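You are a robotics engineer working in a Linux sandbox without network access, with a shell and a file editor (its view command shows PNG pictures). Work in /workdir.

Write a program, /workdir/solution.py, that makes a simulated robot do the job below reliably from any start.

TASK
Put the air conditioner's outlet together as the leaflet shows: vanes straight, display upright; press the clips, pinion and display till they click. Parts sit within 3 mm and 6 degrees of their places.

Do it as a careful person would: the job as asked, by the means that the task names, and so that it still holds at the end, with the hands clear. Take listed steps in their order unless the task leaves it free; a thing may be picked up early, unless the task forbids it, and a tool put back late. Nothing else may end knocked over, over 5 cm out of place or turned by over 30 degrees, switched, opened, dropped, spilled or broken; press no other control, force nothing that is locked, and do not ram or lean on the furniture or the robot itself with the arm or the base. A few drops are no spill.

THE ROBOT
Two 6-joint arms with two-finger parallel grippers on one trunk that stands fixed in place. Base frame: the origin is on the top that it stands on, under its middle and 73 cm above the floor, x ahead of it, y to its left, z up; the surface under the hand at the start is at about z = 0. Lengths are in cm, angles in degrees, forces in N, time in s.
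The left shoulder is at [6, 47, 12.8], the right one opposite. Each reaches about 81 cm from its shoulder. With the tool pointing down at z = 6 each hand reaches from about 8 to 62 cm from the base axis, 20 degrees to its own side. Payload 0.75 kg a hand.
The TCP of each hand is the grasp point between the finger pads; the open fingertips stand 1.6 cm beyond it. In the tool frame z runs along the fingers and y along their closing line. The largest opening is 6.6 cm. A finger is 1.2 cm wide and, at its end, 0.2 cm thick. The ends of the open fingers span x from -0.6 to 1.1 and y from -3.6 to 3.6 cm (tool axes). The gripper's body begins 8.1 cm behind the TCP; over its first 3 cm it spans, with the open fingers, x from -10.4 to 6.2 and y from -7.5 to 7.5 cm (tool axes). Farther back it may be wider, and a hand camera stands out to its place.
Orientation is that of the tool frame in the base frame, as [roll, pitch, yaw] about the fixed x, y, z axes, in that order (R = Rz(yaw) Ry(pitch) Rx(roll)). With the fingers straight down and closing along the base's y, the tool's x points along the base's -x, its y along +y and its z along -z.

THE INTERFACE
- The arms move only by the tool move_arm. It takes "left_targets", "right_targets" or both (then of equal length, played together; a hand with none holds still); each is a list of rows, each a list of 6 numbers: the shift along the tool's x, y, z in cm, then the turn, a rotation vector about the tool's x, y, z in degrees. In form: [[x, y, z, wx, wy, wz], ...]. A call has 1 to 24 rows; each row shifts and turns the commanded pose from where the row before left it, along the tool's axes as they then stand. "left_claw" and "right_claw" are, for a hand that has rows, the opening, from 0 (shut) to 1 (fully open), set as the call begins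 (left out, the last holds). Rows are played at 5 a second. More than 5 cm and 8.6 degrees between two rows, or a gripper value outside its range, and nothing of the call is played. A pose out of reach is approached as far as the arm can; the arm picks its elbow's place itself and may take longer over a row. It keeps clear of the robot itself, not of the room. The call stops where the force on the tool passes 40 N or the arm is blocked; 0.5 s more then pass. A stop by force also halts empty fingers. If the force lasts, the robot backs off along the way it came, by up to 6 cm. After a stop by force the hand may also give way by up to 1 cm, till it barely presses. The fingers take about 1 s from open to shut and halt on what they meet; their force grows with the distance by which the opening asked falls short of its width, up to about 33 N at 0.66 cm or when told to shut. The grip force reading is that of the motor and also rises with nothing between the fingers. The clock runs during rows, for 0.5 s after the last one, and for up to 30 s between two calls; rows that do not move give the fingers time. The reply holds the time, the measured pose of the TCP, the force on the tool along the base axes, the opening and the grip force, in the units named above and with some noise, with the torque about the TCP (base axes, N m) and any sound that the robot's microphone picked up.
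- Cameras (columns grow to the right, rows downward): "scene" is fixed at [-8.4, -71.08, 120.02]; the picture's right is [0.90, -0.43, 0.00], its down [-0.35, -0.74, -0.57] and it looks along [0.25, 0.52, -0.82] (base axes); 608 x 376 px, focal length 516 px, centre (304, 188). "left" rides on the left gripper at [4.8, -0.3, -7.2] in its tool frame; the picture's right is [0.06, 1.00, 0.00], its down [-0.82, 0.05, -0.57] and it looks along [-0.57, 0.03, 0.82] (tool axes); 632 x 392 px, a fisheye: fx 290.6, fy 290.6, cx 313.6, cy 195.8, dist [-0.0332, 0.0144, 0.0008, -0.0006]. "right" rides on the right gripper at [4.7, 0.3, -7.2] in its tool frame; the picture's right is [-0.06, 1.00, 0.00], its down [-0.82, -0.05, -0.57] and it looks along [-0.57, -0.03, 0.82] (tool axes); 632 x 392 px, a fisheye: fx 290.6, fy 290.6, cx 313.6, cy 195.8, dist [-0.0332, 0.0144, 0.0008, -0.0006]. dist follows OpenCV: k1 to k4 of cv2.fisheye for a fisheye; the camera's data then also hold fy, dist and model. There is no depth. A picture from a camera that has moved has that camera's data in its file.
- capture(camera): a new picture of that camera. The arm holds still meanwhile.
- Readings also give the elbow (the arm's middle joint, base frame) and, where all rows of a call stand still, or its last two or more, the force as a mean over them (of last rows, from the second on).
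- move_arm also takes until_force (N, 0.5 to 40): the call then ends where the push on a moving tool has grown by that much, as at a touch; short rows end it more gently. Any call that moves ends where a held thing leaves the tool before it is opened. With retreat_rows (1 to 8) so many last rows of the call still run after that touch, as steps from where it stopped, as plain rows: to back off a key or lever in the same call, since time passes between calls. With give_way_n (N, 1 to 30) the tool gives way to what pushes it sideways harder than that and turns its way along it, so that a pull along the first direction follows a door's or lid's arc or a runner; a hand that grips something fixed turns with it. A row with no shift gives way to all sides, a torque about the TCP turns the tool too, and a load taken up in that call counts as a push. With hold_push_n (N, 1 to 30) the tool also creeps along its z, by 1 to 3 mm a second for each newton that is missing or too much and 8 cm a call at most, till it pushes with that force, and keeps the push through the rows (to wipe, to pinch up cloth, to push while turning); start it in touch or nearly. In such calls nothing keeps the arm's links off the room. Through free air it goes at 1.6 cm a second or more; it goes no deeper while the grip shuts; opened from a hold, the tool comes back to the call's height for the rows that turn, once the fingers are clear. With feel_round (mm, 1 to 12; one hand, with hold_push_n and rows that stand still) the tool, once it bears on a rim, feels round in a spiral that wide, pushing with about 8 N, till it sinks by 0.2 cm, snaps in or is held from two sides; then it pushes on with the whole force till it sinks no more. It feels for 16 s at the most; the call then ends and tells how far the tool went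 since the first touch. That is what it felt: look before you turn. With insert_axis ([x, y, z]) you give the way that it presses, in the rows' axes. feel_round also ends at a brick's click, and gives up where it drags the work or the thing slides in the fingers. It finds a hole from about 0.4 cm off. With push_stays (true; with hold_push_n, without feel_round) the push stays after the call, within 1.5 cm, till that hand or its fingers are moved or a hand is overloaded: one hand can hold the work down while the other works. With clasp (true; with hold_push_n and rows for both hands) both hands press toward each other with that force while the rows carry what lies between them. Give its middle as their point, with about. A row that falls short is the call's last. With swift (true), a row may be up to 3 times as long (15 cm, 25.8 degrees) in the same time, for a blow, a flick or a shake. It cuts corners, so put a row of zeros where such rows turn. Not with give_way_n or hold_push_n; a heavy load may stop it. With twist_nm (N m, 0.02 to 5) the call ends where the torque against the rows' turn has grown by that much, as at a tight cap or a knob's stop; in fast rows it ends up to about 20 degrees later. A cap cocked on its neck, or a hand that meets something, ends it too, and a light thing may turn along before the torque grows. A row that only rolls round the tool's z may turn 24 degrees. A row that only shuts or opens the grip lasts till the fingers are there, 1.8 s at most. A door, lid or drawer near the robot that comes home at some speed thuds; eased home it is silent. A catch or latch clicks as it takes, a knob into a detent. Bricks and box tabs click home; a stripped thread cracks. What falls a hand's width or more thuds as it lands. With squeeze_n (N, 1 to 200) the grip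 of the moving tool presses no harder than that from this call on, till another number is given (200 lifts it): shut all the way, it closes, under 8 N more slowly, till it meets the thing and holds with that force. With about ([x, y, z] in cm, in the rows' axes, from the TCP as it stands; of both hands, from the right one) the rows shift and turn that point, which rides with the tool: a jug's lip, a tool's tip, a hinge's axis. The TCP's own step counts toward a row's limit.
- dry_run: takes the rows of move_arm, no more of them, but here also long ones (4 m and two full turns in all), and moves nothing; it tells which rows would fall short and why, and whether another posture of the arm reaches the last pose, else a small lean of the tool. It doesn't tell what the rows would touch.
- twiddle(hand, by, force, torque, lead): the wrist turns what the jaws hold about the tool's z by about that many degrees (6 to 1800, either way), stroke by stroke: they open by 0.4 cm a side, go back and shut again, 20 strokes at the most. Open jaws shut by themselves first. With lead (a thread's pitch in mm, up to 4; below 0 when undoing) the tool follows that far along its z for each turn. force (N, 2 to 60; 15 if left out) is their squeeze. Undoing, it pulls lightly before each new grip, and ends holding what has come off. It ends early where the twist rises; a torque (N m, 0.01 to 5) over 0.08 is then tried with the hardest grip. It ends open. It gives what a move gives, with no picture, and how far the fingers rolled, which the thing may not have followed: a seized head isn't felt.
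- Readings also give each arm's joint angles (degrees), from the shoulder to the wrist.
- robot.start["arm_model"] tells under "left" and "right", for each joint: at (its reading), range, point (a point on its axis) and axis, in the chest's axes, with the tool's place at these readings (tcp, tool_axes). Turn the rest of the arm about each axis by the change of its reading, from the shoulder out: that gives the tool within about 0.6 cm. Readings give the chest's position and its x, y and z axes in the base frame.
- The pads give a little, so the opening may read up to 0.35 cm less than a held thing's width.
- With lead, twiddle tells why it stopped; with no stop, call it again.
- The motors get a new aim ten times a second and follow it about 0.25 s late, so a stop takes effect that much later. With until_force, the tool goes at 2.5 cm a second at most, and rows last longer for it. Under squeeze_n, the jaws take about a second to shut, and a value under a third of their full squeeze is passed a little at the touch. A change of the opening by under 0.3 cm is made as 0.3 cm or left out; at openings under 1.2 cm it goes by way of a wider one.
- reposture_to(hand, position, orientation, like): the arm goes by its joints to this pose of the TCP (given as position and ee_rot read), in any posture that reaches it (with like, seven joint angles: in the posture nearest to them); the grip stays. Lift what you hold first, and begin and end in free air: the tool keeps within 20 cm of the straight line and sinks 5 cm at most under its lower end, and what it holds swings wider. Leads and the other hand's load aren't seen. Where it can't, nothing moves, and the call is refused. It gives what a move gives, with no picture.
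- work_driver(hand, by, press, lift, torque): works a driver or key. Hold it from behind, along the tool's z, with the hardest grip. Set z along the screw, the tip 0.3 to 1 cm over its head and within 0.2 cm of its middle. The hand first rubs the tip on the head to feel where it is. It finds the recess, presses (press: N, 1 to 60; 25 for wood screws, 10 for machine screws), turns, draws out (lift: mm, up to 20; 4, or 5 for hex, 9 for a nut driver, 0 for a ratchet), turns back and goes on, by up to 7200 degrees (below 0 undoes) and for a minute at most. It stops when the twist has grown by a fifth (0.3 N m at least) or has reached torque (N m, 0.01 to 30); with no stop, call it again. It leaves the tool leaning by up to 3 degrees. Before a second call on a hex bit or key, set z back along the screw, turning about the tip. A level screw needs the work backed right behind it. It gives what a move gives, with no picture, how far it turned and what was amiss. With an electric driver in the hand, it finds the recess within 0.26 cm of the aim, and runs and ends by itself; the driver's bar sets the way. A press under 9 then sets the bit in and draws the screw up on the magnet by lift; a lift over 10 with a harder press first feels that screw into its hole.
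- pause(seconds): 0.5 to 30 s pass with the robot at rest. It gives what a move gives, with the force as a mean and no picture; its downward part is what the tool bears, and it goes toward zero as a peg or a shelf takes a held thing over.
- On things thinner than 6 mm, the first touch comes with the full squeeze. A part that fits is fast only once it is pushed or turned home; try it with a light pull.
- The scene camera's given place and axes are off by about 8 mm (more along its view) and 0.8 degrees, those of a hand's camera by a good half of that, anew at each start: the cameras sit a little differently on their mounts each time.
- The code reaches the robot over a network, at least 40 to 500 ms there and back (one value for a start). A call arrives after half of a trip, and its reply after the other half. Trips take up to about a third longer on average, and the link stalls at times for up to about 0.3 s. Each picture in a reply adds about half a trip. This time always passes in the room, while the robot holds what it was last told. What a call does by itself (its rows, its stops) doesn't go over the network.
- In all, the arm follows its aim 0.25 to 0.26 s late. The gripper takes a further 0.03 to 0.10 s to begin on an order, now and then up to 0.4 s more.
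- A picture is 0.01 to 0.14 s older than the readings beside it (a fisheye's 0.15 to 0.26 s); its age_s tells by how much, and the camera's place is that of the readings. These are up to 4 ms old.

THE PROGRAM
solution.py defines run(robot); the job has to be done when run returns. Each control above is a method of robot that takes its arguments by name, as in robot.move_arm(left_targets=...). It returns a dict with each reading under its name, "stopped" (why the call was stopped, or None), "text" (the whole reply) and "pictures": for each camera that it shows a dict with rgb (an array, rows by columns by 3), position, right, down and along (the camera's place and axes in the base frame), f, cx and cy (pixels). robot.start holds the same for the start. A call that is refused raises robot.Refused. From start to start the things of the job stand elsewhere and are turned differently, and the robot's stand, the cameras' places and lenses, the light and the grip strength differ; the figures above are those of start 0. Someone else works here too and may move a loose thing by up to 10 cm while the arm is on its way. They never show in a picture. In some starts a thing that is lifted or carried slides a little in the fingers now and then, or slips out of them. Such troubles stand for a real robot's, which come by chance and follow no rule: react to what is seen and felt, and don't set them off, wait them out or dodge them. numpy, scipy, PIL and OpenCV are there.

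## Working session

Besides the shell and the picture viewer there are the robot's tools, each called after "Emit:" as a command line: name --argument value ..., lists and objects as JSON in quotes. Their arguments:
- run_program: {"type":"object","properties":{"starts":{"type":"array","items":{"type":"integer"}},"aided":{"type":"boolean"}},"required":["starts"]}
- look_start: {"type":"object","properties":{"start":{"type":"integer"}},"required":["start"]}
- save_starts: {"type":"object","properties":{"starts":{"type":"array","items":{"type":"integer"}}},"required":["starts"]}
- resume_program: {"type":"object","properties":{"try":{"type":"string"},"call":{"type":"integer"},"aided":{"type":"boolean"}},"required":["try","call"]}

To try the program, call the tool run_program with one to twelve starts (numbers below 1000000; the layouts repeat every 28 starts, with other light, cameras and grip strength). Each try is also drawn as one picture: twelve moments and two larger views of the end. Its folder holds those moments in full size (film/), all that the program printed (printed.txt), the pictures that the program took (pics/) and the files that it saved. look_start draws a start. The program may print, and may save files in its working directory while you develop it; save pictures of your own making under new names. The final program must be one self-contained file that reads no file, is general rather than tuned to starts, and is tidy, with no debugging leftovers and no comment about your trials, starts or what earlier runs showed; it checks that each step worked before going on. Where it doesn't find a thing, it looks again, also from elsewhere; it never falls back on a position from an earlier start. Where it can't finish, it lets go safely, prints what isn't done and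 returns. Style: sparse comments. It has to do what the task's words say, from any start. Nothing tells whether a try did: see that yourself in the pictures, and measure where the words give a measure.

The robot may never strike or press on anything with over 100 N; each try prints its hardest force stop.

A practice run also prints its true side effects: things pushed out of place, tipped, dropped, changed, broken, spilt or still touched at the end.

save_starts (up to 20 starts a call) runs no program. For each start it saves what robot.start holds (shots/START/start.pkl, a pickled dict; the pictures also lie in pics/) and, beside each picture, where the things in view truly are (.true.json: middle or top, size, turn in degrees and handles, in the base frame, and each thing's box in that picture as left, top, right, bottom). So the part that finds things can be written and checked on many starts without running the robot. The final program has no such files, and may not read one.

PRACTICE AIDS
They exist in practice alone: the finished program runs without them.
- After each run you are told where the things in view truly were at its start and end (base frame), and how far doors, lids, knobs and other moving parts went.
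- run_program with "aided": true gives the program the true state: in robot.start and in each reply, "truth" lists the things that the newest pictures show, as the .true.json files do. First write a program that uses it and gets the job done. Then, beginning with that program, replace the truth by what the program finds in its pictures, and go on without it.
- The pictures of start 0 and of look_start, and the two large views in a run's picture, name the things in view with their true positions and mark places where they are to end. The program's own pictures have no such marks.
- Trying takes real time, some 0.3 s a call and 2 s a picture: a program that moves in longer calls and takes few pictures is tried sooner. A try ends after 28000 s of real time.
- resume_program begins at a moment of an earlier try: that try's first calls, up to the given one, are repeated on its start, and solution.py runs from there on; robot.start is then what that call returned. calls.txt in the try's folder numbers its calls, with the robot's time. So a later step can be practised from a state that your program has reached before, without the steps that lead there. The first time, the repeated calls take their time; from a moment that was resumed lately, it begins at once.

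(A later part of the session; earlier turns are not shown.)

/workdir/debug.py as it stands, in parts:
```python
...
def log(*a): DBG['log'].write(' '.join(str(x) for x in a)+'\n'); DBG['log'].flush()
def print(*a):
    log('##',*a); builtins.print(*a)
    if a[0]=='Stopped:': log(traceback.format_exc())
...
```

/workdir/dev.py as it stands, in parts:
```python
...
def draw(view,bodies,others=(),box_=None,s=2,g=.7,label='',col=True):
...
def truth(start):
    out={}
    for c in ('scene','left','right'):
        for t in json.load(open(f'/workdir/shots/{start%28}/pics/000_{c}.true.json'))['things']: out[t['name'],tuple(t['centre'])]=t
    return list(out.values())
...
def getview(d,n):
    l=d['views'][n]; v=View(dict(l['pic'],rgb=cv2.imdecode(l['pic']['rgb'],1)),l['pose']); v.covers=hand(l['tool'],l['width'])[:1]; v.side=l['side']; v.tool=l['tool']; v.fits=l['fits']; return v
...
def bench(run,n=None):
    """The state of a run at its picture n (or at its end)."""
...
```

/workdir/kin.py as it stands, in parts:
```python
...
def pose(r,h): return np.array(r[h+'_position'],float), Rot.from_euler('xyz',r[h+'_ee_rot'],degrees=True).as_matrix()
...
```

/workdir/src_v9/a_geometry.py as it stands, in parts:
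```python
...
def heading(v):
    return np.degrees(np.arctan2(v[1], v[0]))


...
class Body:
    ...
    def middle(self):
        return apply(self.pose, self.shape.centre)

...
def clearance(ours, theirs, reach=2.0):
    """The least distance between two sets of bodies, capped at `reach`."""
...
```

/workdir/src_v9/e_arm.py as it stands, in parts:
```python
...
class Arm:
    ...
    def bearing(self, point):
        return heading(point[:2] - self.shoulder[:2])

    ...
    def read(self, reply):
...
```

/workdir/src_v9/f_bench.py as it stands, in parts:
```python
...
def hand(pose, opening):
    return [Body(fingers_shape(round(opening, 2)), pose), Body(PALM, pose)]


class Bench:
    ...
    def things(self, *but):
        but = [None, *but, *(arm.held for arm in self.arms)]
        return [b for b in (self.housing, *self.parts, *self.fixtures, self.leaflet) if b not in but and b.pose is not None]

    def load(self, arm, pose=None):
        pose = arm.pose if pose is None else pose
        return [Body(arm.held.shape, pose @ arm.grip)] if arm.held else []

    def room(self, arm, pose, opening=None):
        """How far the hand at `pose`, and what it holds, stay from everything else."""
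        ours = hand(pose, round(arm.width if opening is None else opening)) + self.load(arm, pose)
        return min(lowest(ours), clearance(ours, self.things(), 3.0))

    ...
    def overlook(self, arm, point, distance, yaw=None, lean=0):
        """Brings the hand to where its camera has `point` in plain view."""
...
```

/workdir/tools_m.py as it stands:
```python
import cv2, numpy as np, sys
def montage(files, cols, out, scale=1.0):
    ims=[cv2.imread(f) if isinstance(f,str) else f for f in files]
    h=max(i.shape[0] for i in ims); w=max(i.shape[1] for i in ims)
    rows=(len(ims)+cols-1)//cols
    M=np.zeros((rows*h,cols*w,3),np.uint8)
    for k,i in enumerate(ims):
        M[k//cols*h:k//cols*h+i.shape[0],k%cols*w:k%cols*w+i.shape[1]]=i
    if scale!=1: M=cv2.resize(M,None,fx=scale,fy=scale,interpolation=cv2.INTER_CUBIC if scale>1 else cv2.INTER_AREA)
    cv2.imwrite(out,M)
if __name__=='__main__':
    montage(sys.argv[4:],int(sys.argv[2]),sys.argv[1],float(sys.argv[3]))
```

Emit:
run_program --starts '[138,140,110,139,128,141,142,143,144,145]'

```text
start 138: the program ran to its end; ended at 2783 s after 1716 calls; force stops 0; side effects: none; picture: runs/036_start138/film.png
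truly, at the start (base frame, cm): air vane middle [22.0, 38.2, 3.5], turned -119.0 degrees; air vane middle [19.9, 34.5, 3.5], turned -119.0 degrees; air vane middle [17.9, 30.8, 3.5], turned -119.0 degrees; air vane middle [15.9, 27.1, 3.5], turned -119.0 degrees; air vane middle [29.7, 34.0, 3.5], turned -119.0 degrees; air vane middle [27.7, 30.3, 3.5], turned -119.0 degrees; air vane middle [25.7, 26.6, 3.5], turned -119.0 degrees; air vane middle [23.7, 22.9, 3.5], turned -119.0 degrees; link bar middle [36.9, -37.9, 0.8], turned -47.0 degrees; link bar middle [47.6, -35.9, 1.2], turned -14.0 degrees; louvre flap middle [40.1, -3.3, 1.6], turned -92.0 degrees; swing motor middle [26.6, -27.0, 1.5], turned 174.0 degrees; bearing clip middle [17.2, -28.7, 0.6], turned 48.0 degrees; bearing clip middle [45.0, -27.5, 0.6], turned 176.0 degrees; drive pinion middle [7.1, -30.3, 0.9], turned -145.0 degrees; display module middle [21.6, -46.8, 1.1], turned 110.0 degrees
truly, at the end (base frame, cm): air vane middle [29.8, -4.5, 3.5], turned -90.0 degrees; air vane middle [29.8, -8.0, 3.5], turned -90.0 degrees; air vane middle [29.8, -15.0, 3.5], turned -89.0 degrees; air vane middle [29.8, 0.0, 3.5], turned -88.0 degrees; air vane middle [29.8, -11.5, 3.5], turned -90.0 degrees; air vane middle [29.8, 3.5, 3.5], turned -88.0 degrees; air vane middle [29.8, 7.0, 3.5], turned -88.0 degrees; air vane middle [29.8, 10.6, 3.5], turned -88.0 degrees; link bar middle [31.7, 5.2, 5.2], turned -90.0 degrees; link bar middle [31.6, -9.8, 5.2], turned 90.0 degrees; louvre flap middle [22.7, -2.2, 3.2], turned -90.0 degrees; swing motor middle [29.4, -20.3, 2.3], turned -89.0 degrees; bearing clip middle [24.0, 12.8, 3.6], turned -90.0 degrees; bearing clip middle [24.0, -17.4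, 3.6], turned 90.0 degrees; drive pinion middle [29.8, -20.3, 3.7], turned -167.0 degrees; display module middle [29.0, 15.8, 1.9], turned -90.0 degrees
the link bar does not lie as was thought
the link bar does not lie as was thought
the right arm has no free way
The outlet is put together.
MB 341 cpu 443 calls 1517 pics 199 clock 2783

start 140: the program ran to its end; ended at 2479 s after 1451 calls; force stops 0; side effects: none; picture: runs/036_start140/film.png
truly, at the start (base frame, cm): air vane middle [22.9, 42.9, 3.5], turned -76.0 degrees; air vane middle [23.9, 38.8, 3.5], turned -76.0 degrees; air vane middle [24.9, 34.7, 3.5], turned -76.0 degrees; air vane middle [26.0, 30.6, 3.5], turned -76.0 degrees; air vane middle [31.4, 45.0, 3.5], turned -76.0 degrees; air vane middle [32.4, 40.9, 3.5], turned -76.0 degrees; air vane middle [33.5, 36.9, 3.5], turned -76.0 degrees; air vane middle [34.5, 32.8, 3.5], turned -76.0 degrees; link bar middle [14.5, -24.4, 1.2], turned -15.0 degrees; link bar middle [38.8, -30.8, 1.2], turned -8.0 degrees; louvre flap middle [41.8, 5.3, 1.6], turned -98.0 degrees; swing motor middle [8.5, -12.9, 1.5], turned 8.0 degrees; bearing clip middle [38.3, -26.1, 0.6], turned -58.0 degrees; bearing clip middle [13.1, 4.2, 0.6], turned 68.0 degrees; drive pinion middle [55.0, -31.3, 0.9], turned -172.0 degrees; display module middle [32.3, -41.0, 1.1], turned 98.0 degrees
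truly, at the end (base frame, cm): air vane middle [29.8, -3.0, 3.5], turned -90.0 degrees; air vane middle [29.8, -10.0, 3.5], turned -89.0 degrees; air vane middle [29.8, 8.5, 3.5], turned -90.0 degrees; air vane middle [29.8, 15.5, 3.5], turned -90.0 degrees; air vane middle [29.8, 0.5, 3.5], turned -90.0 degrees; air vane middle [29.8, -6.5, 3.5], turned -90.0 degrees; air vane middle [29.8, 5.0, 3.5], turned -90.0 degrees; air vane middle [29.8, 12.0, 3.5], turned -90.0 degrees; link bar middle [31.7, 10.3, 5.2], turned 90.0 degrees; link bar middle [31.6, -4.7, 5.2], turned 90.0 degrees; louvre flap middle [22.6, 2.8, 3.2], turned -90.0 degrees; swing motor middle [29.4, -15.3, 2.3], turned -89.0 degrees; bearing clip middle [24.0, -12.4, 3.6], turned 90.0 degrees; bearing clip middle [24.0, 17.8, 3.6], turned -90.0 degrees; drive pinion middle [29.8, -15.3, 3.7], turned -39.0 degrees; display module middle [29.0, 20.8, 1.9], turned -90.0 degrees
The outlet is put together.
MB 335 cpu 285 calls 1296 pics 160 clock 2479

start 110: the program ran to its end; ended at 2728 s after 1583 calls; force stops 0; side effects: none; picture: runs/036_start110/film.png
truly, at the start (base frame, cm): air vane middle [22.0, 38.2, 3.5], turned -119.0 degrees; air vane middle [19.9, 34.5, 3.5], turned -119.0 degrees; air vane middle [17.9, 30.8, 3.5], turned -119.0 degrees; air vane middle [15.9, 27.1, 3.5], turned -119.0 degrees; air vane middle [29.7, 34.0, 3.5], turned -119.0 degrees; air vane middle [27.7, 30.3, 3.5], turned -119.0 degrees; air vane middle [25.7, 26.6, 3.5], turned -119.0 degrees; air vane middle [23.7, 22.9, 3.5], turned -119.0 degrees; link bar middle [36.9, -37.9, 0.8], turned -47.0 degrees; link bar middle [47.6, -35.9, 1.2], turned -14.0 degrees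; louvre flap middle [40.1, -3.3, 1.6], turned -92.0 degrees; swing motor middle [26.6, -27.0, 1.5], turned 174.0 degrees; bearing clip middle [17.2, -28.7, 0.6], turned 48.0 degrees; bearing clip middle [45.0, -27.5, 0.6], turned 176.0 degrees; drive pinion middle [7.1, -30.3, 0.9], turned -145.0 degrees; display module middle [21.6, -46.8, 1.1], turned 110.0 degrees
truly, at the end (base frame, cm): air vane middle [29.8, -4.5, 3.5], turned -90.0 degrees; air vane middle [29.8, -8.0, 3.5], turned -90.0 degrees; air vane middle [29.8, -15.0, 3.5], turned -91.0 degrees; air vane middle [29.8, 3.5, 3.5], turned -90.0 degrees; air vane middle [29.8, -11.5, 3.5], turned -90.0 degrees; air vane middle [29.8, 0.0, 3.5], turned -90.0 degrees; air vane middle [29.8, 7.0, 3.5], turned -90.0 degrees; air vane middle [29.8, 10.5, 3.5], turned -90.0 degrees; link bar middle [31.6, -9.8, 5.2], turned 90.0 degrees; link bar middle [31.7, 5.3, 5.2], turned 90.0 degrees; louvre flap middle [22.6, -2.3, 3.2], turned -90.0 degrees; swing motor middle [29.4, -20.3, 2.3], turned -89.0 degrees; bearing clip middle [24.0, 12.8, 3.6], turned 90.0 degrees; bearing clip middle [24.0, -17.4, 3.6], turned 90.0 degrees; drive pinion middle [29.8, -20.3, 3.7], turned -169.0 degrees; display module middle [29.0, 15.8, 1.9], turned -90.0 degrees
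the right arm has no free way
the clip does not lie as was thought
the display did not click
The outlet is put together.
MB 337 cpu 375 calls 1417 pics 168 clock 2728

start 139: the program ran to its end; ended at 2232 s after 1570 calls; force stops 0; side effects: none; picture: runs/036_start139/film.png
truly, at the start (base frame, cm): air vane middle [14.5, 33.7, 3.5], turned -55.0 degrees; air vane middle [16.9, 30.3, 3.5], turned -55.0 degrees; air vane middle [19.3, 26.8, 3.5], turned -55.0 degrees; air vane middle [21.8, 23.4, 3.5], turned -55.0 degrees; air vane middle [21.7, 38.7, 3.5], turned -55.0 degrees; air vane middle [24.1, 35.3, 3.5], turned -55.0 degrees; air vane middle [26.5, 31.9, 3.5], turned -55.0 degrees; air vane middle [29.0, 28.4, 3.5], turned -55.0 degrees; link bar middle [40.6, -24.1, 1.2], turned 20.0 degrees; link bar middle [18.3, -22.4, 0.6], turned -80.0 degrees; louvre flap middle [41.4, -2.3, 1.6], turned -90.0 degrees; swing motor middle [35.7, -37.9, 1.5], turned -65.0 degrees; bearing clip middle [35.3, 5.7, 0.6], turned 117.0 degrees; bearing clip middle [54.5, -27.0, 0.6], turned -99.0 degrees; drive pinion middle [30.3, -44.3, 0.9], turned -155.0 degrees; display module middle [45.8, -43.8, 1.1], turned 77.0 degrees
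truly, at the end (base frame, cm): air vane middle [29.8, -8.0, 3.5], turned -90.0 degrees; air vane middle [29.8, -15.0, 3.5], turned -89.0 degrees; air vane middle [29.8, 3.5, 3.5], turned -90.0 degrees; air vane middle [29.8, 10.5, 3.5], turned -90.0 degrees; air vane middle [29.8, -4.5, 3.5], turned -90.0 degrees; air vane middle [29.8, -11.5, 3.5], turned -90.0 degrees; air vane middle [29.8, 0.0, 3.5], turned -89.0 degrees; air vane middle [29.8, 7.0, 3.5], turned -90.0 degrees; link bar middle [31.7, 5.2, 5.2], turned 90.0 degrees; link bar middle [31.6, -9.8, 5.2], turned -90.0 degrees; louvre flap middle [22.6, -2.2, 3.2], turned -90.0 degrees; swing motor middle [29.4, -20.3, 2.3], turned -88.0 degrees; bearing clip middle [24.0, 12.8, 3.6], turned -90.0 degrees; bearing clip middle [24.0, -17.4, 3.6], turned 90.0 degrees; drive pinion middle [29.8, -20.3, 3.7], turned -102.0 degrees; display module middle [29.0, 15.8, 2.0], turned -90.0 degrees
the link bar does not lie as was thought
The outlet is put together.
MB 320 cpu 346 calls 1401 pics 171 clock 2232

start 128: the program ran to its end; ended at 337 s after 236 calls; force stops 0; side effects: none; picture: runs/036_start128/film.png
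truly, at the start (base frame, cm): air vane middle [16.7, 36.5, 3.5], turned -89.0 degrees; air vane middle [16.8, 32.3, 3.5], turned -89.0 degrees; air vane middle [16.9, 28.1, 3.5], turned -89.0 degrees; air vane middle [17.0, 23.9, 3.5], turned -89.0 degrees; air vane middle [25.5, 36.6, 3.5], turned -89.0 degrees; air vane middle [25.6, 32.4, 3.5], turned -89.0 degrees; air vane middle [25.7, 28.2, 3.5], turned -89.0 degrees; air vane middle [25.8, 24.0, 3.5], turned -89.0 degrees; link bar middle [26.8, -5.3, 2.0], turned -124.0 degrees; link bar middle [32.5, -35.7, 2.3], turned -30.0 degrees; louvre flap middle [40.3, -10.6, 1.6], turned -91.0 degrees; swing motor middle [42.5, -43.0, 1.5], turned 149.0 degrees; bearing clip middle [18.4, -43.6, 0.6], turned 114.0 degrees; bearing clip middle [21.3, -28.5, 0.6], turned 52.0 degrees; drive pinion middle [15.9, -20.8, 0.9], turned -144.0 degrees; display module middle [34.4, -47.9, 1.1], turned -159.0 degrees
truly, at the end (base frame, cm): air vane middle [16.7, 36.5, 3.5], turned -89.0 degrees; air vane middle [16.8, 32.3, 3.5], turned -89.0 degrees; air vane middle [16.9, 28.1, 3.5], turned -89.0 degrees; air vane middle [17.0, 23.9, 3.5], turned -89.0 degrees; air vane middle [25.5, 36.6, 3.5], turned -89.0 degrees; air vane middle [25.7, 28.2, 3.5], turned -89.0 degrees; air vane middle [25.8, 24.0, 3.5], turned -89.0 degrees; link bar middle [26.8, -5.3, 2.0], turned -124.0 degrees; link bar middle [32.5, -35.7, 2.3], turned -30.0 degrees; louvre flap middle [40.3, -10.6, 1.6], turned -91.0 degrees; swing motor middle [42.5, -43.0, 1.5], turned 149.0 degrees; bearing clip middle [18.4, -43.6, 0.6], turned 114.0 degrees; bearing clip middle [21.3, -28.5, 0.6], turned 52.0 degrees; drive pinion middle [15.9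, -20.8, 0.9], turned -144.0 degrees; display module middle [34.4, -47.9, 1.1], turned -159.0 degrees; link bar rest middle [28.3, -38.6, 0.6], turned -84.0 degrees
Stopped: the left camera cannot be brought over (22, 30)
Not done: vane 1, vane 2, vane 3, vane 4, vane 5, vane 6, vane 7, vane 8, left link bar, right link bar, flap, left clip, right clip, motor, pinion, display
MB 215 cpu 53 calls 179 pics 52 clock 337

start 141: the program ran to its end; ended at 2540 s after 1451 calls; force stops 0; side effects: none; picture: runs/036_start141/film.png
truly, at the start (base frame, cm): air vane middle [25.8, 39.6, 3.5], turned -99.0 degrees; air vane middle [25.2, 35.4, 3.5], turned -99.0 degrees; air vane middle [24.5, 31.3, 3.5], turned -99.0 degrees; air vane middle [23.9, 27.1, 3.5], turned -99.0 degrees; air vane middle [34.5, 38.2, 3.5], turned -99.0 degrees; air vane middle [33.9, 34.1, 3.5], turned -99.0 degrees; air vane middle [33.2, 29.9, 3.5], turned -99.0 degrees; air vane middle [32.6, 25.8, 3.5], turned -99.0 degrees; link bar middle [8.7, -19.8, 1.2], turned 136.0 degrees; link bar middle [21.1, -26.0, 1.9], turned 55.0 degrees; louvre flap middle [33.9, -2.4, 1.6], turned -87.0 degrees; swing motor middle [-1.8, -19.0, 1.5], turned 76.0 degrees; bearing clip middle [40.9, -28.4, 0.6], turned 175.0 degrees; bearing clip middle [29.7, -34.2, 0.6], turned -49.0 degrees; drive pinion middle [55.1, -19.6, 0.9], turned 117.0 degrees; display module middle [32.4, -25.2, 1.1], turned -128.0 degrees
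truly, at the end (base frame, cm): air vane middle [24.8, 0.5, 3.5], turned -90.0 degrees; air vane middle [24.8, -6.5, 3.5], turned -90.0 degrees; air vane middle [24.8, 8.5, 3.5], turned -90.0 degrees; air vane middle [24.8, 15.5, 3.5], turned -90.0 degrees; air vane middle [24.8, -3.0, 3.5], turned -89.0 degrees; air vane middle [24.8, -10.0, 3.5], turned -89.0 degrees; air vane middle [24.8, 5.0, 3.5], turned -90.0 degrees; air vane middle [24.8, 12.0, 3.5], turned -90.0 degrees; link bar middle [26.6, -4.7, 5.2], turned 90.0 degrees; link bar middle [26.7, 10.3, 5.2], turned 90.0 degrees; louvre flap middle [17.6, 2.7, 3.2], turned -90.0 degrees; swing motor middle [24.4, -15.3, 2.3], turned -90.0 degrees; bearing clip middle [19.0, 17.8, 3.6], turned -90.0 degrees; bearing clip middle [19.0, -12.4, 3.6], turned 90.0 degrees; drive pinion middle [24.8, -15.3, 3.7], turned -89.0 degrees; display module middle [24.0, 20.8, 1.9], turned -90.0 degrees
stopped in row 5 (right hand): the held thing left the tool; the commanded pose is now the measured one
the clip does not lie as was thought
The outlet is put together.
MB 337 cpu 305 calls 1287 pics 160 clock 2540

start 142: the program ran to its end; ended at 3004 s after 1743 calls; force stops 0; side effects: none; picture: runs/036_start142/film.png
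truly, at the start (base frame, cm): air vane middle [17.9, 36.2, 3.5], turned -77.0 degrees; air vane middle [18.8, 32.1, 3.5], turned -77.0 degrees; air vane middle [19.8, 28.0, 3.5], turned -77.0 degrees; air vane middle [20.7, 23.9, 3.5], turned -77.0 degrees; air vane middle [26.4, 38.2, 3.5], turned -77.0 degrees; air vane middle [27.4, 34.1, 3.5], turned -77.0 degrees; air vane middle [28.3, 30.0, 3.5], turned -77.0 degrees; air vane middle [29.3, 25.9, 3.5], turned -77.0 degrees; link bar middle [24.1, -45.3, 1.2], turned 140.0 degrees; link bar middle [17.3, -23.9, 1.2], turned -74.0 degrees; louvre flap middle [41.0, 4.7, 1.6], turned -85.0 degrees; swing motor middle [57.5, -22.1, 1.5], turned -65.0 degrees; bearing clip middle [35.0, -37.4, 0.6], turned 155.0 degrees; bearing clip middle [31.7, -24.4, 0.6], turned 14.0 degrees; drive pinion middle [48.0, 1.3, 0.9], turned -154.0 degrees; display module middle [41.2, -46.8, 1.1], turned -139.0 degrees
truly, at the end (base frame, cm): air vane middle [29.8, -8.0, 3.5], turned -90.0 degrees; air vane middle [29.8, -15.0, 3.5], turned -90.0 degrees; air vane middle [29.8, 3.5, 3.5], turned -90.0 degrees; air vane middle [29.8, 7.0, 3.5], turned -91.0 degrees; air vane middle [29.8, -4.5, 3.5], turned -90.0 degrees; air vane middle [29.8, -11.5, 3.5], turned -90.0 degrees; air vane middle [29.8, 0.0, 3.5], turned -90.0 degrees; air vane middle [29.8, 10.5, 3.5], turned -91.0 degrees; link bar middle [31.7, -9.6, 5.2], turned -90.0 degrees; link bar middle [31.7, 5.3, 5.2], turned -90.0 degrees; louvre flap middle [22.6, -2.3, 3.2], turned -90.0 degrees; swing motor middle [29.4, -20.3, 2.3], turned -90.0 degrees; bearing clip middle [24.0, -17.4, 3.6], turned 90.0 degrees; bearing clip middle [24.0, 12.8, 3.6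], turned -90.0 degrees; drive pinion middle [29.8, -20.3, 3.7], turned -163.0 degrees; display module middle [29.0, 15.8, 1.9], turned -90.0 degrees
the pinion would not go in
The outlet is put together.
MB 336 cpu 381 calls 1559 pics 182 clock 3003

start 143: the program ran to its end; ended at 2428 s after 1721 calls; force stops 0; side effects: none; picture: runs/036_start143/film.png
truly, at the start (base frame, cm): air vane middle [34.3, 41.9, 3.5], turned -122.0 degrees; air vane middle [32.1, 38.3, 3.5], turned -122.0 degrees; air vane middle [29.8, 34.7, 3.5], turned -122.0 degrees; air vane middle [27.6, 31.2, 3.5], turned -122.0 degrees; air vane middle [41.8, 37.2, 3.5], turned -122.0 degrees; air vane middle [39.5, 33.7, 3.5], turned -122.0 degrees; air vane middle [37.3, 30.1, 3.5], turned -122.0 degrees; air vane middle [35.1, 26.5, 3.5], turned -122.0 degrees; link bar middle [39.6, -49.7, 1.2], turned -33.0 degrees; link bar middle [52.0, -42.7, 1.2], turned -77.0 degrees; louvre flap middle [45.9, -0.5, 1.6], turned -89.0 degrees; swing motor middle [41.9, -34.4, 1.5], turned -65.0 degrees; bearing clip middle [39.6, -6.4, 0.6], turned 5.0 degrees; bearing clip middle [18.2, -17.0, 0.6], turned 60.0 degrees; drive pinion middle [19.5, -26.4, 0.9], turned -37.0 degrees; display module middle [56.6, -30.0, 1.1], turned -65.0 degrees
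truly, at the end (base frame, cm): air vane middle [29.8, -4.5, 3.5], turned -90.0 degrees; air vane middle [29.8, -11.5, 3.5], turned -90.0 degrees; air vane middle [29.8, 0.0, 3.5], turned -90.0 degrees; air vane middle [29.8, 7.0, 3.5], turned -89.0 degrees; air vane middle [29.8, -8.0, 3.5], turned -90.0 degrees; air vane middle [29.8, -15.0, 3.5], turned -90.0 degrees; air vane middle [29.8, 3.5, 3.5], turned -89.0 degrees; air vane middle [29.8, 10.5, 3.5], turned -89.0 degrees; link bar middle [31.7, -9.7, 5.2], turned 90.0 degrees; link bar middle [31.6, 5.3, 5.2], turned 90.0 degrees; louvre flap middle [22.6, -2.3, 3.2], turned -90.0 degrees; swing motor middle [29.4, -20.3, 2.3], turned -90.0 degrees; bearing clip middle [24.0, 12.8, 3.6], turned -90.0 degrees; bearing clip middle [24.0, -17.4, 3.6], turned 90.0 degrees; drive pinion middle [29.8, -20.3, 3.7], turned -53.0 degrees; display module middle [29.0, 15.8, 1.9], turned -90.0 degrees
The outlet is put together.
MB 337 cpu 387 calls 1534 pics 185 clock 2428

start 144: the program ran to its end; ended at 412 s after 256 calls; force stops 0; side effects: none; picture: runs/036_start144/film.png
truly, at the start (base frame, cm): air vane middle [20.3, 41.4, 3.5], turned -71.0 degrees; air vane middle [21.6, 37.4, 3.5], turned -71.0 degrees; air vane middle [23.0, 33.4, 3.5], turned -71.0 degrees; air vane middle [24.3, 29.5, 3.5], turned -71.0 degrees; air vane middle [28.6, 44.2, 3.5], turned -71.0 degrees; air vane middle [29.9, 40.2, 3.5], turned -71.0 degrees; air vane middle [31.3, 36.3, 3.5], turned -71.0 degrees; air vane middle [32.6, 32.3, 3.5], turned -71.0 degrees; link bar middle [9.1, -17.1, 1.2], turned 41.0 degrees; link bar middle [24.9, -42.1, 1.2], turned 68.0 degrees; louvre flap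 middle [35.1, 6.7, 1.6], turned -84.0 degrees; swing motor middle [49.0, -28.5, 1.5], turned -159.0 degrees; bearing clip middle [21.9, -23.1, 0.6], turned -165.0 degrees; bearing clip middle [35.3, -15.1, 0.6], turned -32.0 degrees; drive pinion middle [13.3, 12.3, 0.9], turned 81.0 degrees; display module middle [30.5, -26.6, 1.1], turned -105.0 degrees
truly, at the end (base frame, cm): air vane middle [20.3, 41.4, 3.5], turned -71.0 degrees; air vane middle [21.6, 37.4, 3.5], turned -71.0 degrees; air vane middle [23.0, 33.4, 3.5], turned -71.0 degrees; air vane middle [24.3, 29.5, 3.5], turned -71.0 degrees; air vane middle [28.6, 44.2, 3.5], turned -71.0 degrees; air vane middle [29.9, 40.2, 3.5], turned -71.0 degrees; air vane middle [31.3, 36.3, 3.5], turned -71.0 degrees; air vane middle [32.6, 32.3, 3.5], turned -71.0 degrees; link bar middle [9.1, -17.1, 1.2], turned 41.0 degrees; link bar middle [24.9, -42.1, 1.2], turned 68.0 degrees; louvre flap middle [35.1, 6.7, 1.6], turned -84.0 degrees; bearing clip middle [21.9, -23.1, 0.6], turned -165.0 degrees; bearing clip middle [35.3, -15.1, 0.6], turned -32.0 degrees; drive pinion middle [13.3, 12.3, 0.9], turned 81.0 degrees; display module middle [30.5, -26.6, 1.1], turned -105.0 degrees; vane peg board middle [26.3, 36.8, 1.0], turned -71.0 degrees
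Stopped: the left camera cannot be brought over (26, 36)
Not done: vane 1, vane 2, vane 3, vane 4, vane 5, vane 6, vane 7, vane 8, left link bar, right link bar, flap, left clip, right clip, motor, pinion, display
MB 217 cpu 63 calls 193 pics 55 clock 412

start 145: the program ran to its end; ended at 2337 s after 1549 calls; force stops 0; side effects: none; picture: runs/036_start145/film.png
truly, at the start (base frame, cm): air vane middle [26.8, 36.5, 3.5], turned -78.0 degrees; air vane middle [27.7, 32.4, 3.5], turned -78.0 degrees; air vane middle [28.6, 28.3, 3.5], turned -78.0 degrees; air vane middle [29.5, 24.2, 3.5], turned -78.0 degrees; air vane middle [35.4, 38.4, 3.5], turned -78.0 degrees; air vane middle [36.3, 34.3, 3.5], turned -78.0 degrees; air vane middle [37.2, 30.2, 3.5], turned -78.0 degrees; air vane middle [38.1, 26.1, 3.5], turned -78.0 degrees; link bar middle [18.5, -35.6, 1.2], turned 99.0 degrees; link bar middle [13.2, -8.5, 1.2], turned -46.0 degrees; louvre flap middle [45.2, -0.2, 1.6], turned -94.0 degrees; swing motor middle [37.9, -51.6, 1.5], turned 155.0 degrees; bearing clip middle [14.8, -6.7, 0.6], turned -51.0 degrees; bearing clip middle [42.8, -38.1, 0.6], turned 68.0 degrees; drive pinion middle [37.7, -17.7, 0.9], turned 6.0 degrees; display module middle [58.8, -30.1, 1.1], turned -145.0 degrees
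truly, at the end (base frame, cm): air vane middle [29.8, -8.0, 3.5], turned -90.0 degrees; air vane middle [29.8, -15.0, 3.5], turned -90.0 degrees; air vane middle [29.8, 7.0, 3.5], turned -92.0 degrees; air vane middle [29.8, 10.5, 3.5], turned -91.0 degrees; air vane middle [29.8, -4.5, 3.5], turned -91.0 degrees; air vane middle [29.8, -11.5, 3.5], turned -90.0 degrees; air vane middle [29.8, 0.0, 3.5], turned -91.0 degrees; air vane middle [29.8, 3.5, 3.5], turned -91.0 degrees; link bar middle [31.6, -9.7, 5.2], turned 90.0 degrees; link bar middle [31.7, 5.2, 5.2], turned 90.0 degrees; louvre flap middle [22.6, -2.3, 3.2], turned -90.0 degrees; swing motor middle [29.4, -20.3, 2.3], turned -91.0 degrees; bearing clip middle [24.0, 12.8, 3.6], turned 90.0 degrees; bearing clip middle [24.0, -17.4, 3.6], turned 90.0 degrees; drive pinion middle [29.8, -20.3, 3.7], turned 29.0 degrees; display module middle [29.0, 15.8, 1.9], turned -90.0 degrees
The outlet is put together.
MB 336 cpu 323 calls 1381 pics 166 clock 2337
```

```bash
cd /workdir; for s in 128 144; do L=runs/036_start$s/log.txt; grep -v "cmd\|check" $L | tail -42 | cut -c1-150 | uniq -c | head -34; echo ====; done; L=runs/036_start141/log.txt; n=$(grep -n "left the tool" $L | head -1 | cut -d: -f1); sed -n "$((n-40)),$((n+60))p" $L | grep -v "cmd\|check" | cut -c1-150 | head -30
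```

```text
      1 [34 l c112 H 0.80 d[-0.39 -0.8   0.32]]
      1 [35 r c116 H 0.82 d[-0.17  0.23  0.17]]
      1 [36 l c120]
      1 [37 r c124 H 0.80 d[-0.31  0.02 -0.28]]
      1 [38 l c128 H 0.83 d[0.13 0.43 0.26]]
      1 [39 r c132]
      1 [40 r c135]
      1 [41 l c139 H 0.88 d[ 0.09 -0.12  0.24]]
      1 [42 r c143]
      1 [43 r c146 H 0.90 d[0.32 0.23 0.32]]
      1 [44 r c149 H 0.87 d[0.21 0.31 0.33]]
      1 [45 r c152 H 0.84 d[-0.19  0.1  -0.32]]
      1 [46 l c156 H 0.77 d[-0.   -0.2   0.17]]
      1 [47 l c159 H 0.82 d[-0.35  0.1  -0.04]]
      1 [48 r c164 H 0.75 d[-0.12 -0.4  -0.39]]
      1 [49 r c169]
      1 [50 r c173 H 0.84 d[0.06 0.11 0.22]]
      1 [51 l c179 H 0.86 d[-0.58  0.77  0.34]]
      1    > find_tray
      1 ## Stopped: the left camera cannot be brought over (22, 30)
      1 Traceback (most recent call last):
      1   File "solution.py", line 2091, in run
      1     fitter.prepare()
      1     ~~~~~~~~~~~~~~^^
      1   File "solution.py", line 2066, in prepare
      1     self.survey()
      1     ~~~~~~~~~~~^^
      1   File "solution.py", line 1520, in survey
      1     self.find_tray(rectangle(wood, TRAY_HALF, range(-90, 90, 3)))
      1     ~~~~~~~~~~~~~~^^^^^^^^^^^^^^^^^^^^^^^^^^^^^^^^^^^^^^^^^^^^^^^
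      1   File "solution.py", line 2182, in _w
      1     def _w(self,*a,f=getattr(_c,_n),n=_n,**k): log('   >',n); return f(self,*a,**k)
      1                                                                      ~^^^^^^^^^^^^^
      1   File "solution.py", line 1538, in find_tray
====
      1 [37 r c122 H 0.85 d[-0.46  0.44  0.11]]
      1 [38 l c126]
      1 [39 l c129 H 0.83 d[ 0.19 -0.57  0.33]]
      1 [40 r c133]
      1 [41 r c136]
      1 [42 l c140 H 0.86 d[-0.12 -0.05  0.13]]
      1 [43 r c144 H 0.83 d[-0.05 -0.12 -0.03]]
      1 [44 l c148 H 0.85 d[-0.1  -0.03 -0.12]]
      1 [45 r c152]
      1 [46 r c156 H 0.86 d[0.36 0.   0.22]]
      1 [47 l c160 H 0.86 d[ 0.11  0.23 -0.26]]
      1 [48 r c165 H 0.77 d[-0.49 -0.26 -0.47]]
      1 [49 r c170]
      1 [50 l c174 H 0.82 d[-0.25  0.32 -0.07]]
      1 [51 r c178 H 0.84 d[0.19 0.43 0.14]]
      1 [52 r c181 H 0.89 d[ 0.22 -0.01  0.09]]
      1 [53 r c184 H 0.78 d[-0.1   0.2   0.04]]
      1 [54 l c190]
      1    > find_tray
      1 ## Stopped: the left camera cannot be brought over (26, 36)
      1 Traceback (most recent call last):
      1   File "solution.py", line 2091, in run
      1     fitter.prepare()
      1     ~~~~~~~~~~~~~~^^
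      1   File "solution.py", line 2066, in prepare
      1     self.survey()
      1     ~~~~~~~~~~~^^
      1   File "solution.py", line 1520, in survey
      1     self.find_tray(rectangle(wood, TRAY_HALF, range(-90, 90, 3)))
      1     ~~~~~~~~~~~~~~^^^^^^^^^^^^^^^^^^^^^^^^^^^^^^^^^^^^^^^^^^^^^^^
      1   File "solution.py", line 2182, in _w
      1     def _w(self,*a,f=getattr(_c,_n),n=_n,**k): log('   >',n); return f(self,*a,**k)
      1                                                                      ~^^^^^^^^^^^^^
      1   File "solution.py", line 1538, in find_tray
====
     fingers 2.00 -> 1.99 f 0 moved [-0.4  0.3  0.1]
   > rise
     fingers 6.60 -> 6.59 f 0 moved [-0.1  0.2  1. ]
[112 r c828 H 0.88 d[-0.04 -0.08  0.1 ]]
ERROR right link bar [-0.01  0.09  0.01  0.97 -0.97 -0.15]
   > review
[113 r c831 H 0.92 d[ 0.2  -0.    0.61]]
ERROR right link bar [ 0.01  0.04  0.04  0.59 -0.65 -0.06]
   > inspect
[114 r c834 H 0.93 d[ 0.26  0.08 -0.03]]
PLAN flap t1620 c834 right from [34.  -2.2  1.6] lean (0, 1) w 4.49 -> [19.1  2.9  3.1] lean (0, 0) slop 0 up 0 SEAT
[115 r c837 H 0.79 d[ 0.82  0.04 -0.82]]
     fingers 6.29 -> 6.32 f 0 moved [-0.5 -0.9 -3.1]
      steer step 0.35 push None from [-0.2  1.4  6.3 -0.2  0.2  0.1]
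      steer step 0.3 push 4 from [ 1.5  0.5 18.1  0.3  0.  -0.1]
     fingers 0.00 -> 4.37 f 33 moved [-0.1 -0.2 -1.6]
   > rise
[116 r c858 H 0.82 d[0.18 0.29 0.92]]
     grip 0.98 of 0.98 [ 0.01 -0.01 -0.    0.06 -0.13  0.06] w 4.37
   > insert
   REPLY right stopped in row 5 (right hand): the held thing left the tool; the commanded pose is now the measured one ['stopped in row 5 (right hand)
## stopped in row 5 (right hand): the held thing left the tool; the commanded pose is now the measured one
   > take_stock
     fingers 6.60 -> 6.55 f 0 moved [ 0.4  0.1 -0.3]
   > seek
[117 r c863 H 0.96 d[-0.1  -0.03  0.45]]
PLAN flap t1672 c863 right from [34.6 -2.1  1.6] lean (0, 2) w 4.49 -> [19.1  2.9  3.1] lean (0, 0) slop 0 up 0 SEAT
[118 r c866 H 0.79 d[ 0.02  0.48 -0.09]]
     fingers 6.29 -> 6.24 f 0 moved [ 0.6  0.3 -0.3]
      steer step 0.35 push None from [ 1.1  0.7 10.3  0.5 -0.2 -0.1]
```

```bash
cd /workdir && export OMP_NUM_THREADS=1 OPENBLAS_NUM_THREADS=1 && cat > tmp/v.py <<'E'
exec(open('dev.py').read())
ims=[]
for run,n,pt in (('036_start128',51,(22,30,0)),('036_start144',54,(26,36,0))):
    b,d=bench(run,n); arm=b.left; pt=np.array(pt,float)
    print(run,'pose',arm.pose[:3,3],'q',arm.q,'room',b.room(arm,arm.pose),'leaflet',b.leaflet.pose[:3,3],heading(b.leaflet.pose[:3,0]),[(p.kind.name,p.middle.round(1)) for p in b.parts[8:] if p.pose is not None], b.flap_rest.pose[:3,3])
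    print([(k,round(clearance(hand(arm.pose,6.6),[t],3.),1)) for k,t in enumerate(b.things()) if clearance(hand(arm.pose,6.6),[t],3.)<3])
    try: b.follow=lambda a,p: print('ok',len(p)); b.overlook(arm,pt,30,arm.bearing(pt))
    except Trouble as t: print(t)
    print([r[1].round(1) for r in d['reads'] if r[0]=='left'][-1])
    for k in (n-1,n): ims.append(draw(getview(d,k),[b.leaflet],[],None,s=.8,label=str(k)))
montage(ims,2,'tmp/m.png')
E
python3 tmp/v.py; grep -c "not allowed" runs/036_start128/log.txt runs/036_start144/log.txt
```

```text
036_start128 pose [59.93 27.03 18.76] q [ 18.52  41.54  35.08   5.19  92.01 -65.45] room -1.2022267869958576 leaflet [51.32  9.64  0.  ] -3.0000000000000004 [('flap', array([ 40.7, -10.5,   1.6]))] [ 42.15 -10.5    0.  ]
[(16, np.float64(-1.4))]
ok 16
the left camera cannot be brought over (22, 30)
[ 17.   42.   33.9   9.   94.6 -64.4]
036_start144 pose [60.53 27.52 19.6 ] q [ 17.77  43.56  29.76   5.49  94.59 -65.47] room 2.029605962722984 leaflet [44.37  0.22  0.  ] 6.000000000000001 [('flap', array([35.4,  6.8,  1.5]))] [36.79  6.96  0.  ]
[(16, np.float64(2.0))]
ok 17
the left camera cannot be brought over (26, 36)
[ -0.9 -22.4 121.8   1.8  80.5  -3. ]
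runs/036_start128/log.txt:0
runs/036_start144/log.txt:0
```

View /workdir/tmp/m.png

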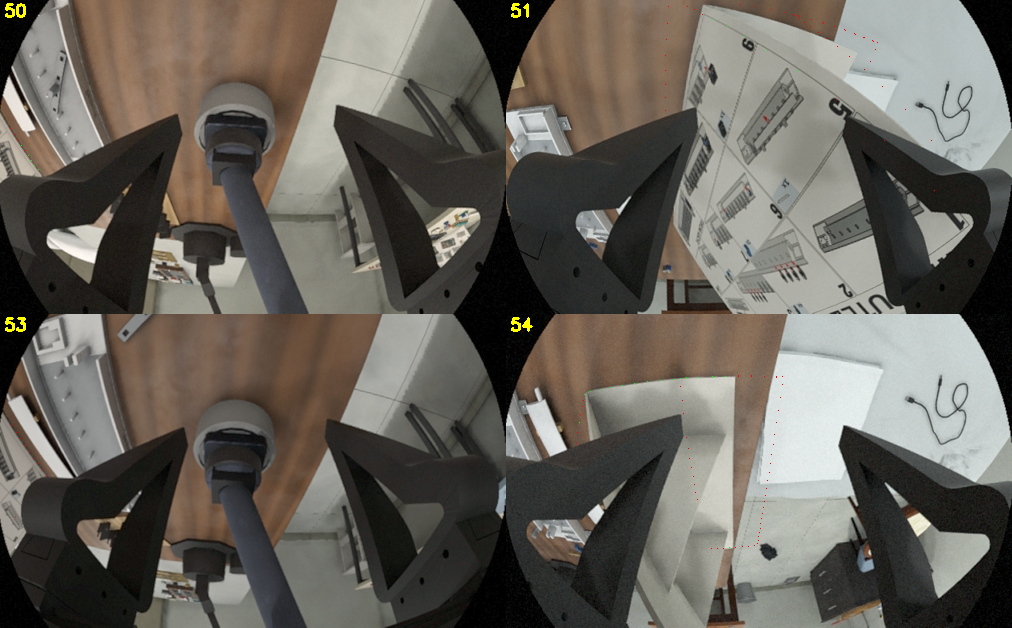

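```bash
cd /workdir && export OMP_NUM_THREADS=1 OPENBLAS_NUM_THREADS=1 && cat > tmp/v.py <<'E'
exec(open('dev.py').read())
import glob
for s in range(28):
    t=truth(s); l=[x for x in t if 'leaf' in x['name'] or 'card' in x['name'] or 'instr' in x['name']]; h=[x for x in t if 'housing' in x['name']]
    est=[]
    for r in sorted(glob.glob('runs/03*_start*'))[::-1]:
        if int(r.split('start')[1])%28==s and os.path.exists(r+'/log.pkl') and len(est)<2:
            d=pickle.load(open(r+'/log.pkl','rb')); T=d['leaflet']; est.append((T[:2,3].round(1).tolist(),round(heading(T[:3,0]))))
    print(s,[(x['name'],x['centre'],x.get('size'),x.get('turn',x.get('yaw'))) for x in l][:1],[x['centre'] for x in h][:1],est)
E
sed -i '1a import os' tmp/v.py; python3 tmp/v.py
```

```text
0 [] [] [([48.3, -6.2], 1), ([48.8, -6.2], 1)]
1 [] [] [([46.3, 8.5], 0), ([46.3, 8.5], 0)]
2 [] [] [([51.3, 5.7], -1), ([51.3, 5.5], 0)]
3 [] [] [([51.3, -0.3], -1), ([51.3, -0.3], -1)]
4 [] [] [([44.4, 0.2], 6), ([44.4, -0.3], 6)]
5 [] [] [([50.8, -2.5], 0), ([51.3, -2.5], 0)]
6 [] [] [([46.3, 6.1], 2), ([46.3, 6.1], 2)]
7 [] [] [([49.4, 3.8], -6)]
8 [] [] [([49.8, 8.5], 0), ([49.8, 8.5], 0)]
9 [] [] [([48.3, -1.6], 5), ([48.3, -1.6], 5)]
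10 [] [] [([48.8, -1.8], -1), ([48.8, -1.8], -1)]
11 [] [] [([50.3, -8.0], 0)]
12 [] [] [([48.8, 7.9], 3), ([48.8, 7.9], 3)]
13 [] [] [([46.3, -1.3], -1), ([46.3, -1.3], -1)]
14 [] [] [([48.3, -3.2], 1)]
15 [] [] [([51.3, 1.2], -1)]
16 [] [] [([51.3, 9.6], -3), ([51.3, 9.6], -3)]
17 [] [] [([49.8, 7.7], -1)]
18 [] [] [([50.3, 2.5], 0)]
19 [] [] [([50.3, 4.9], 3)]
20 [] [] [([49.8, -1.2], 1)]
21 [] [] [([50.8, -0.5], 0)]
22 [] [] [([48.8, 2.5], 0), ([48.8, 2.5], 0)]
23 [] [] [([51.3, -4.5], 0), ([51.3, -4.5], 0)]
24 [] [] [([49.3, 0.9], 5), ([48.9, 0.7], 6)]
25 [] [] [([48.3, 3.0], 0), ([48.3, 3.0], 0)]
26 [] [] [([47.8, 1.8], 1), ([47.8, 1.8], 1)]
27 [] [] [([52.3, -0.5], 0), ([52.3, -0.5], 0)]
```

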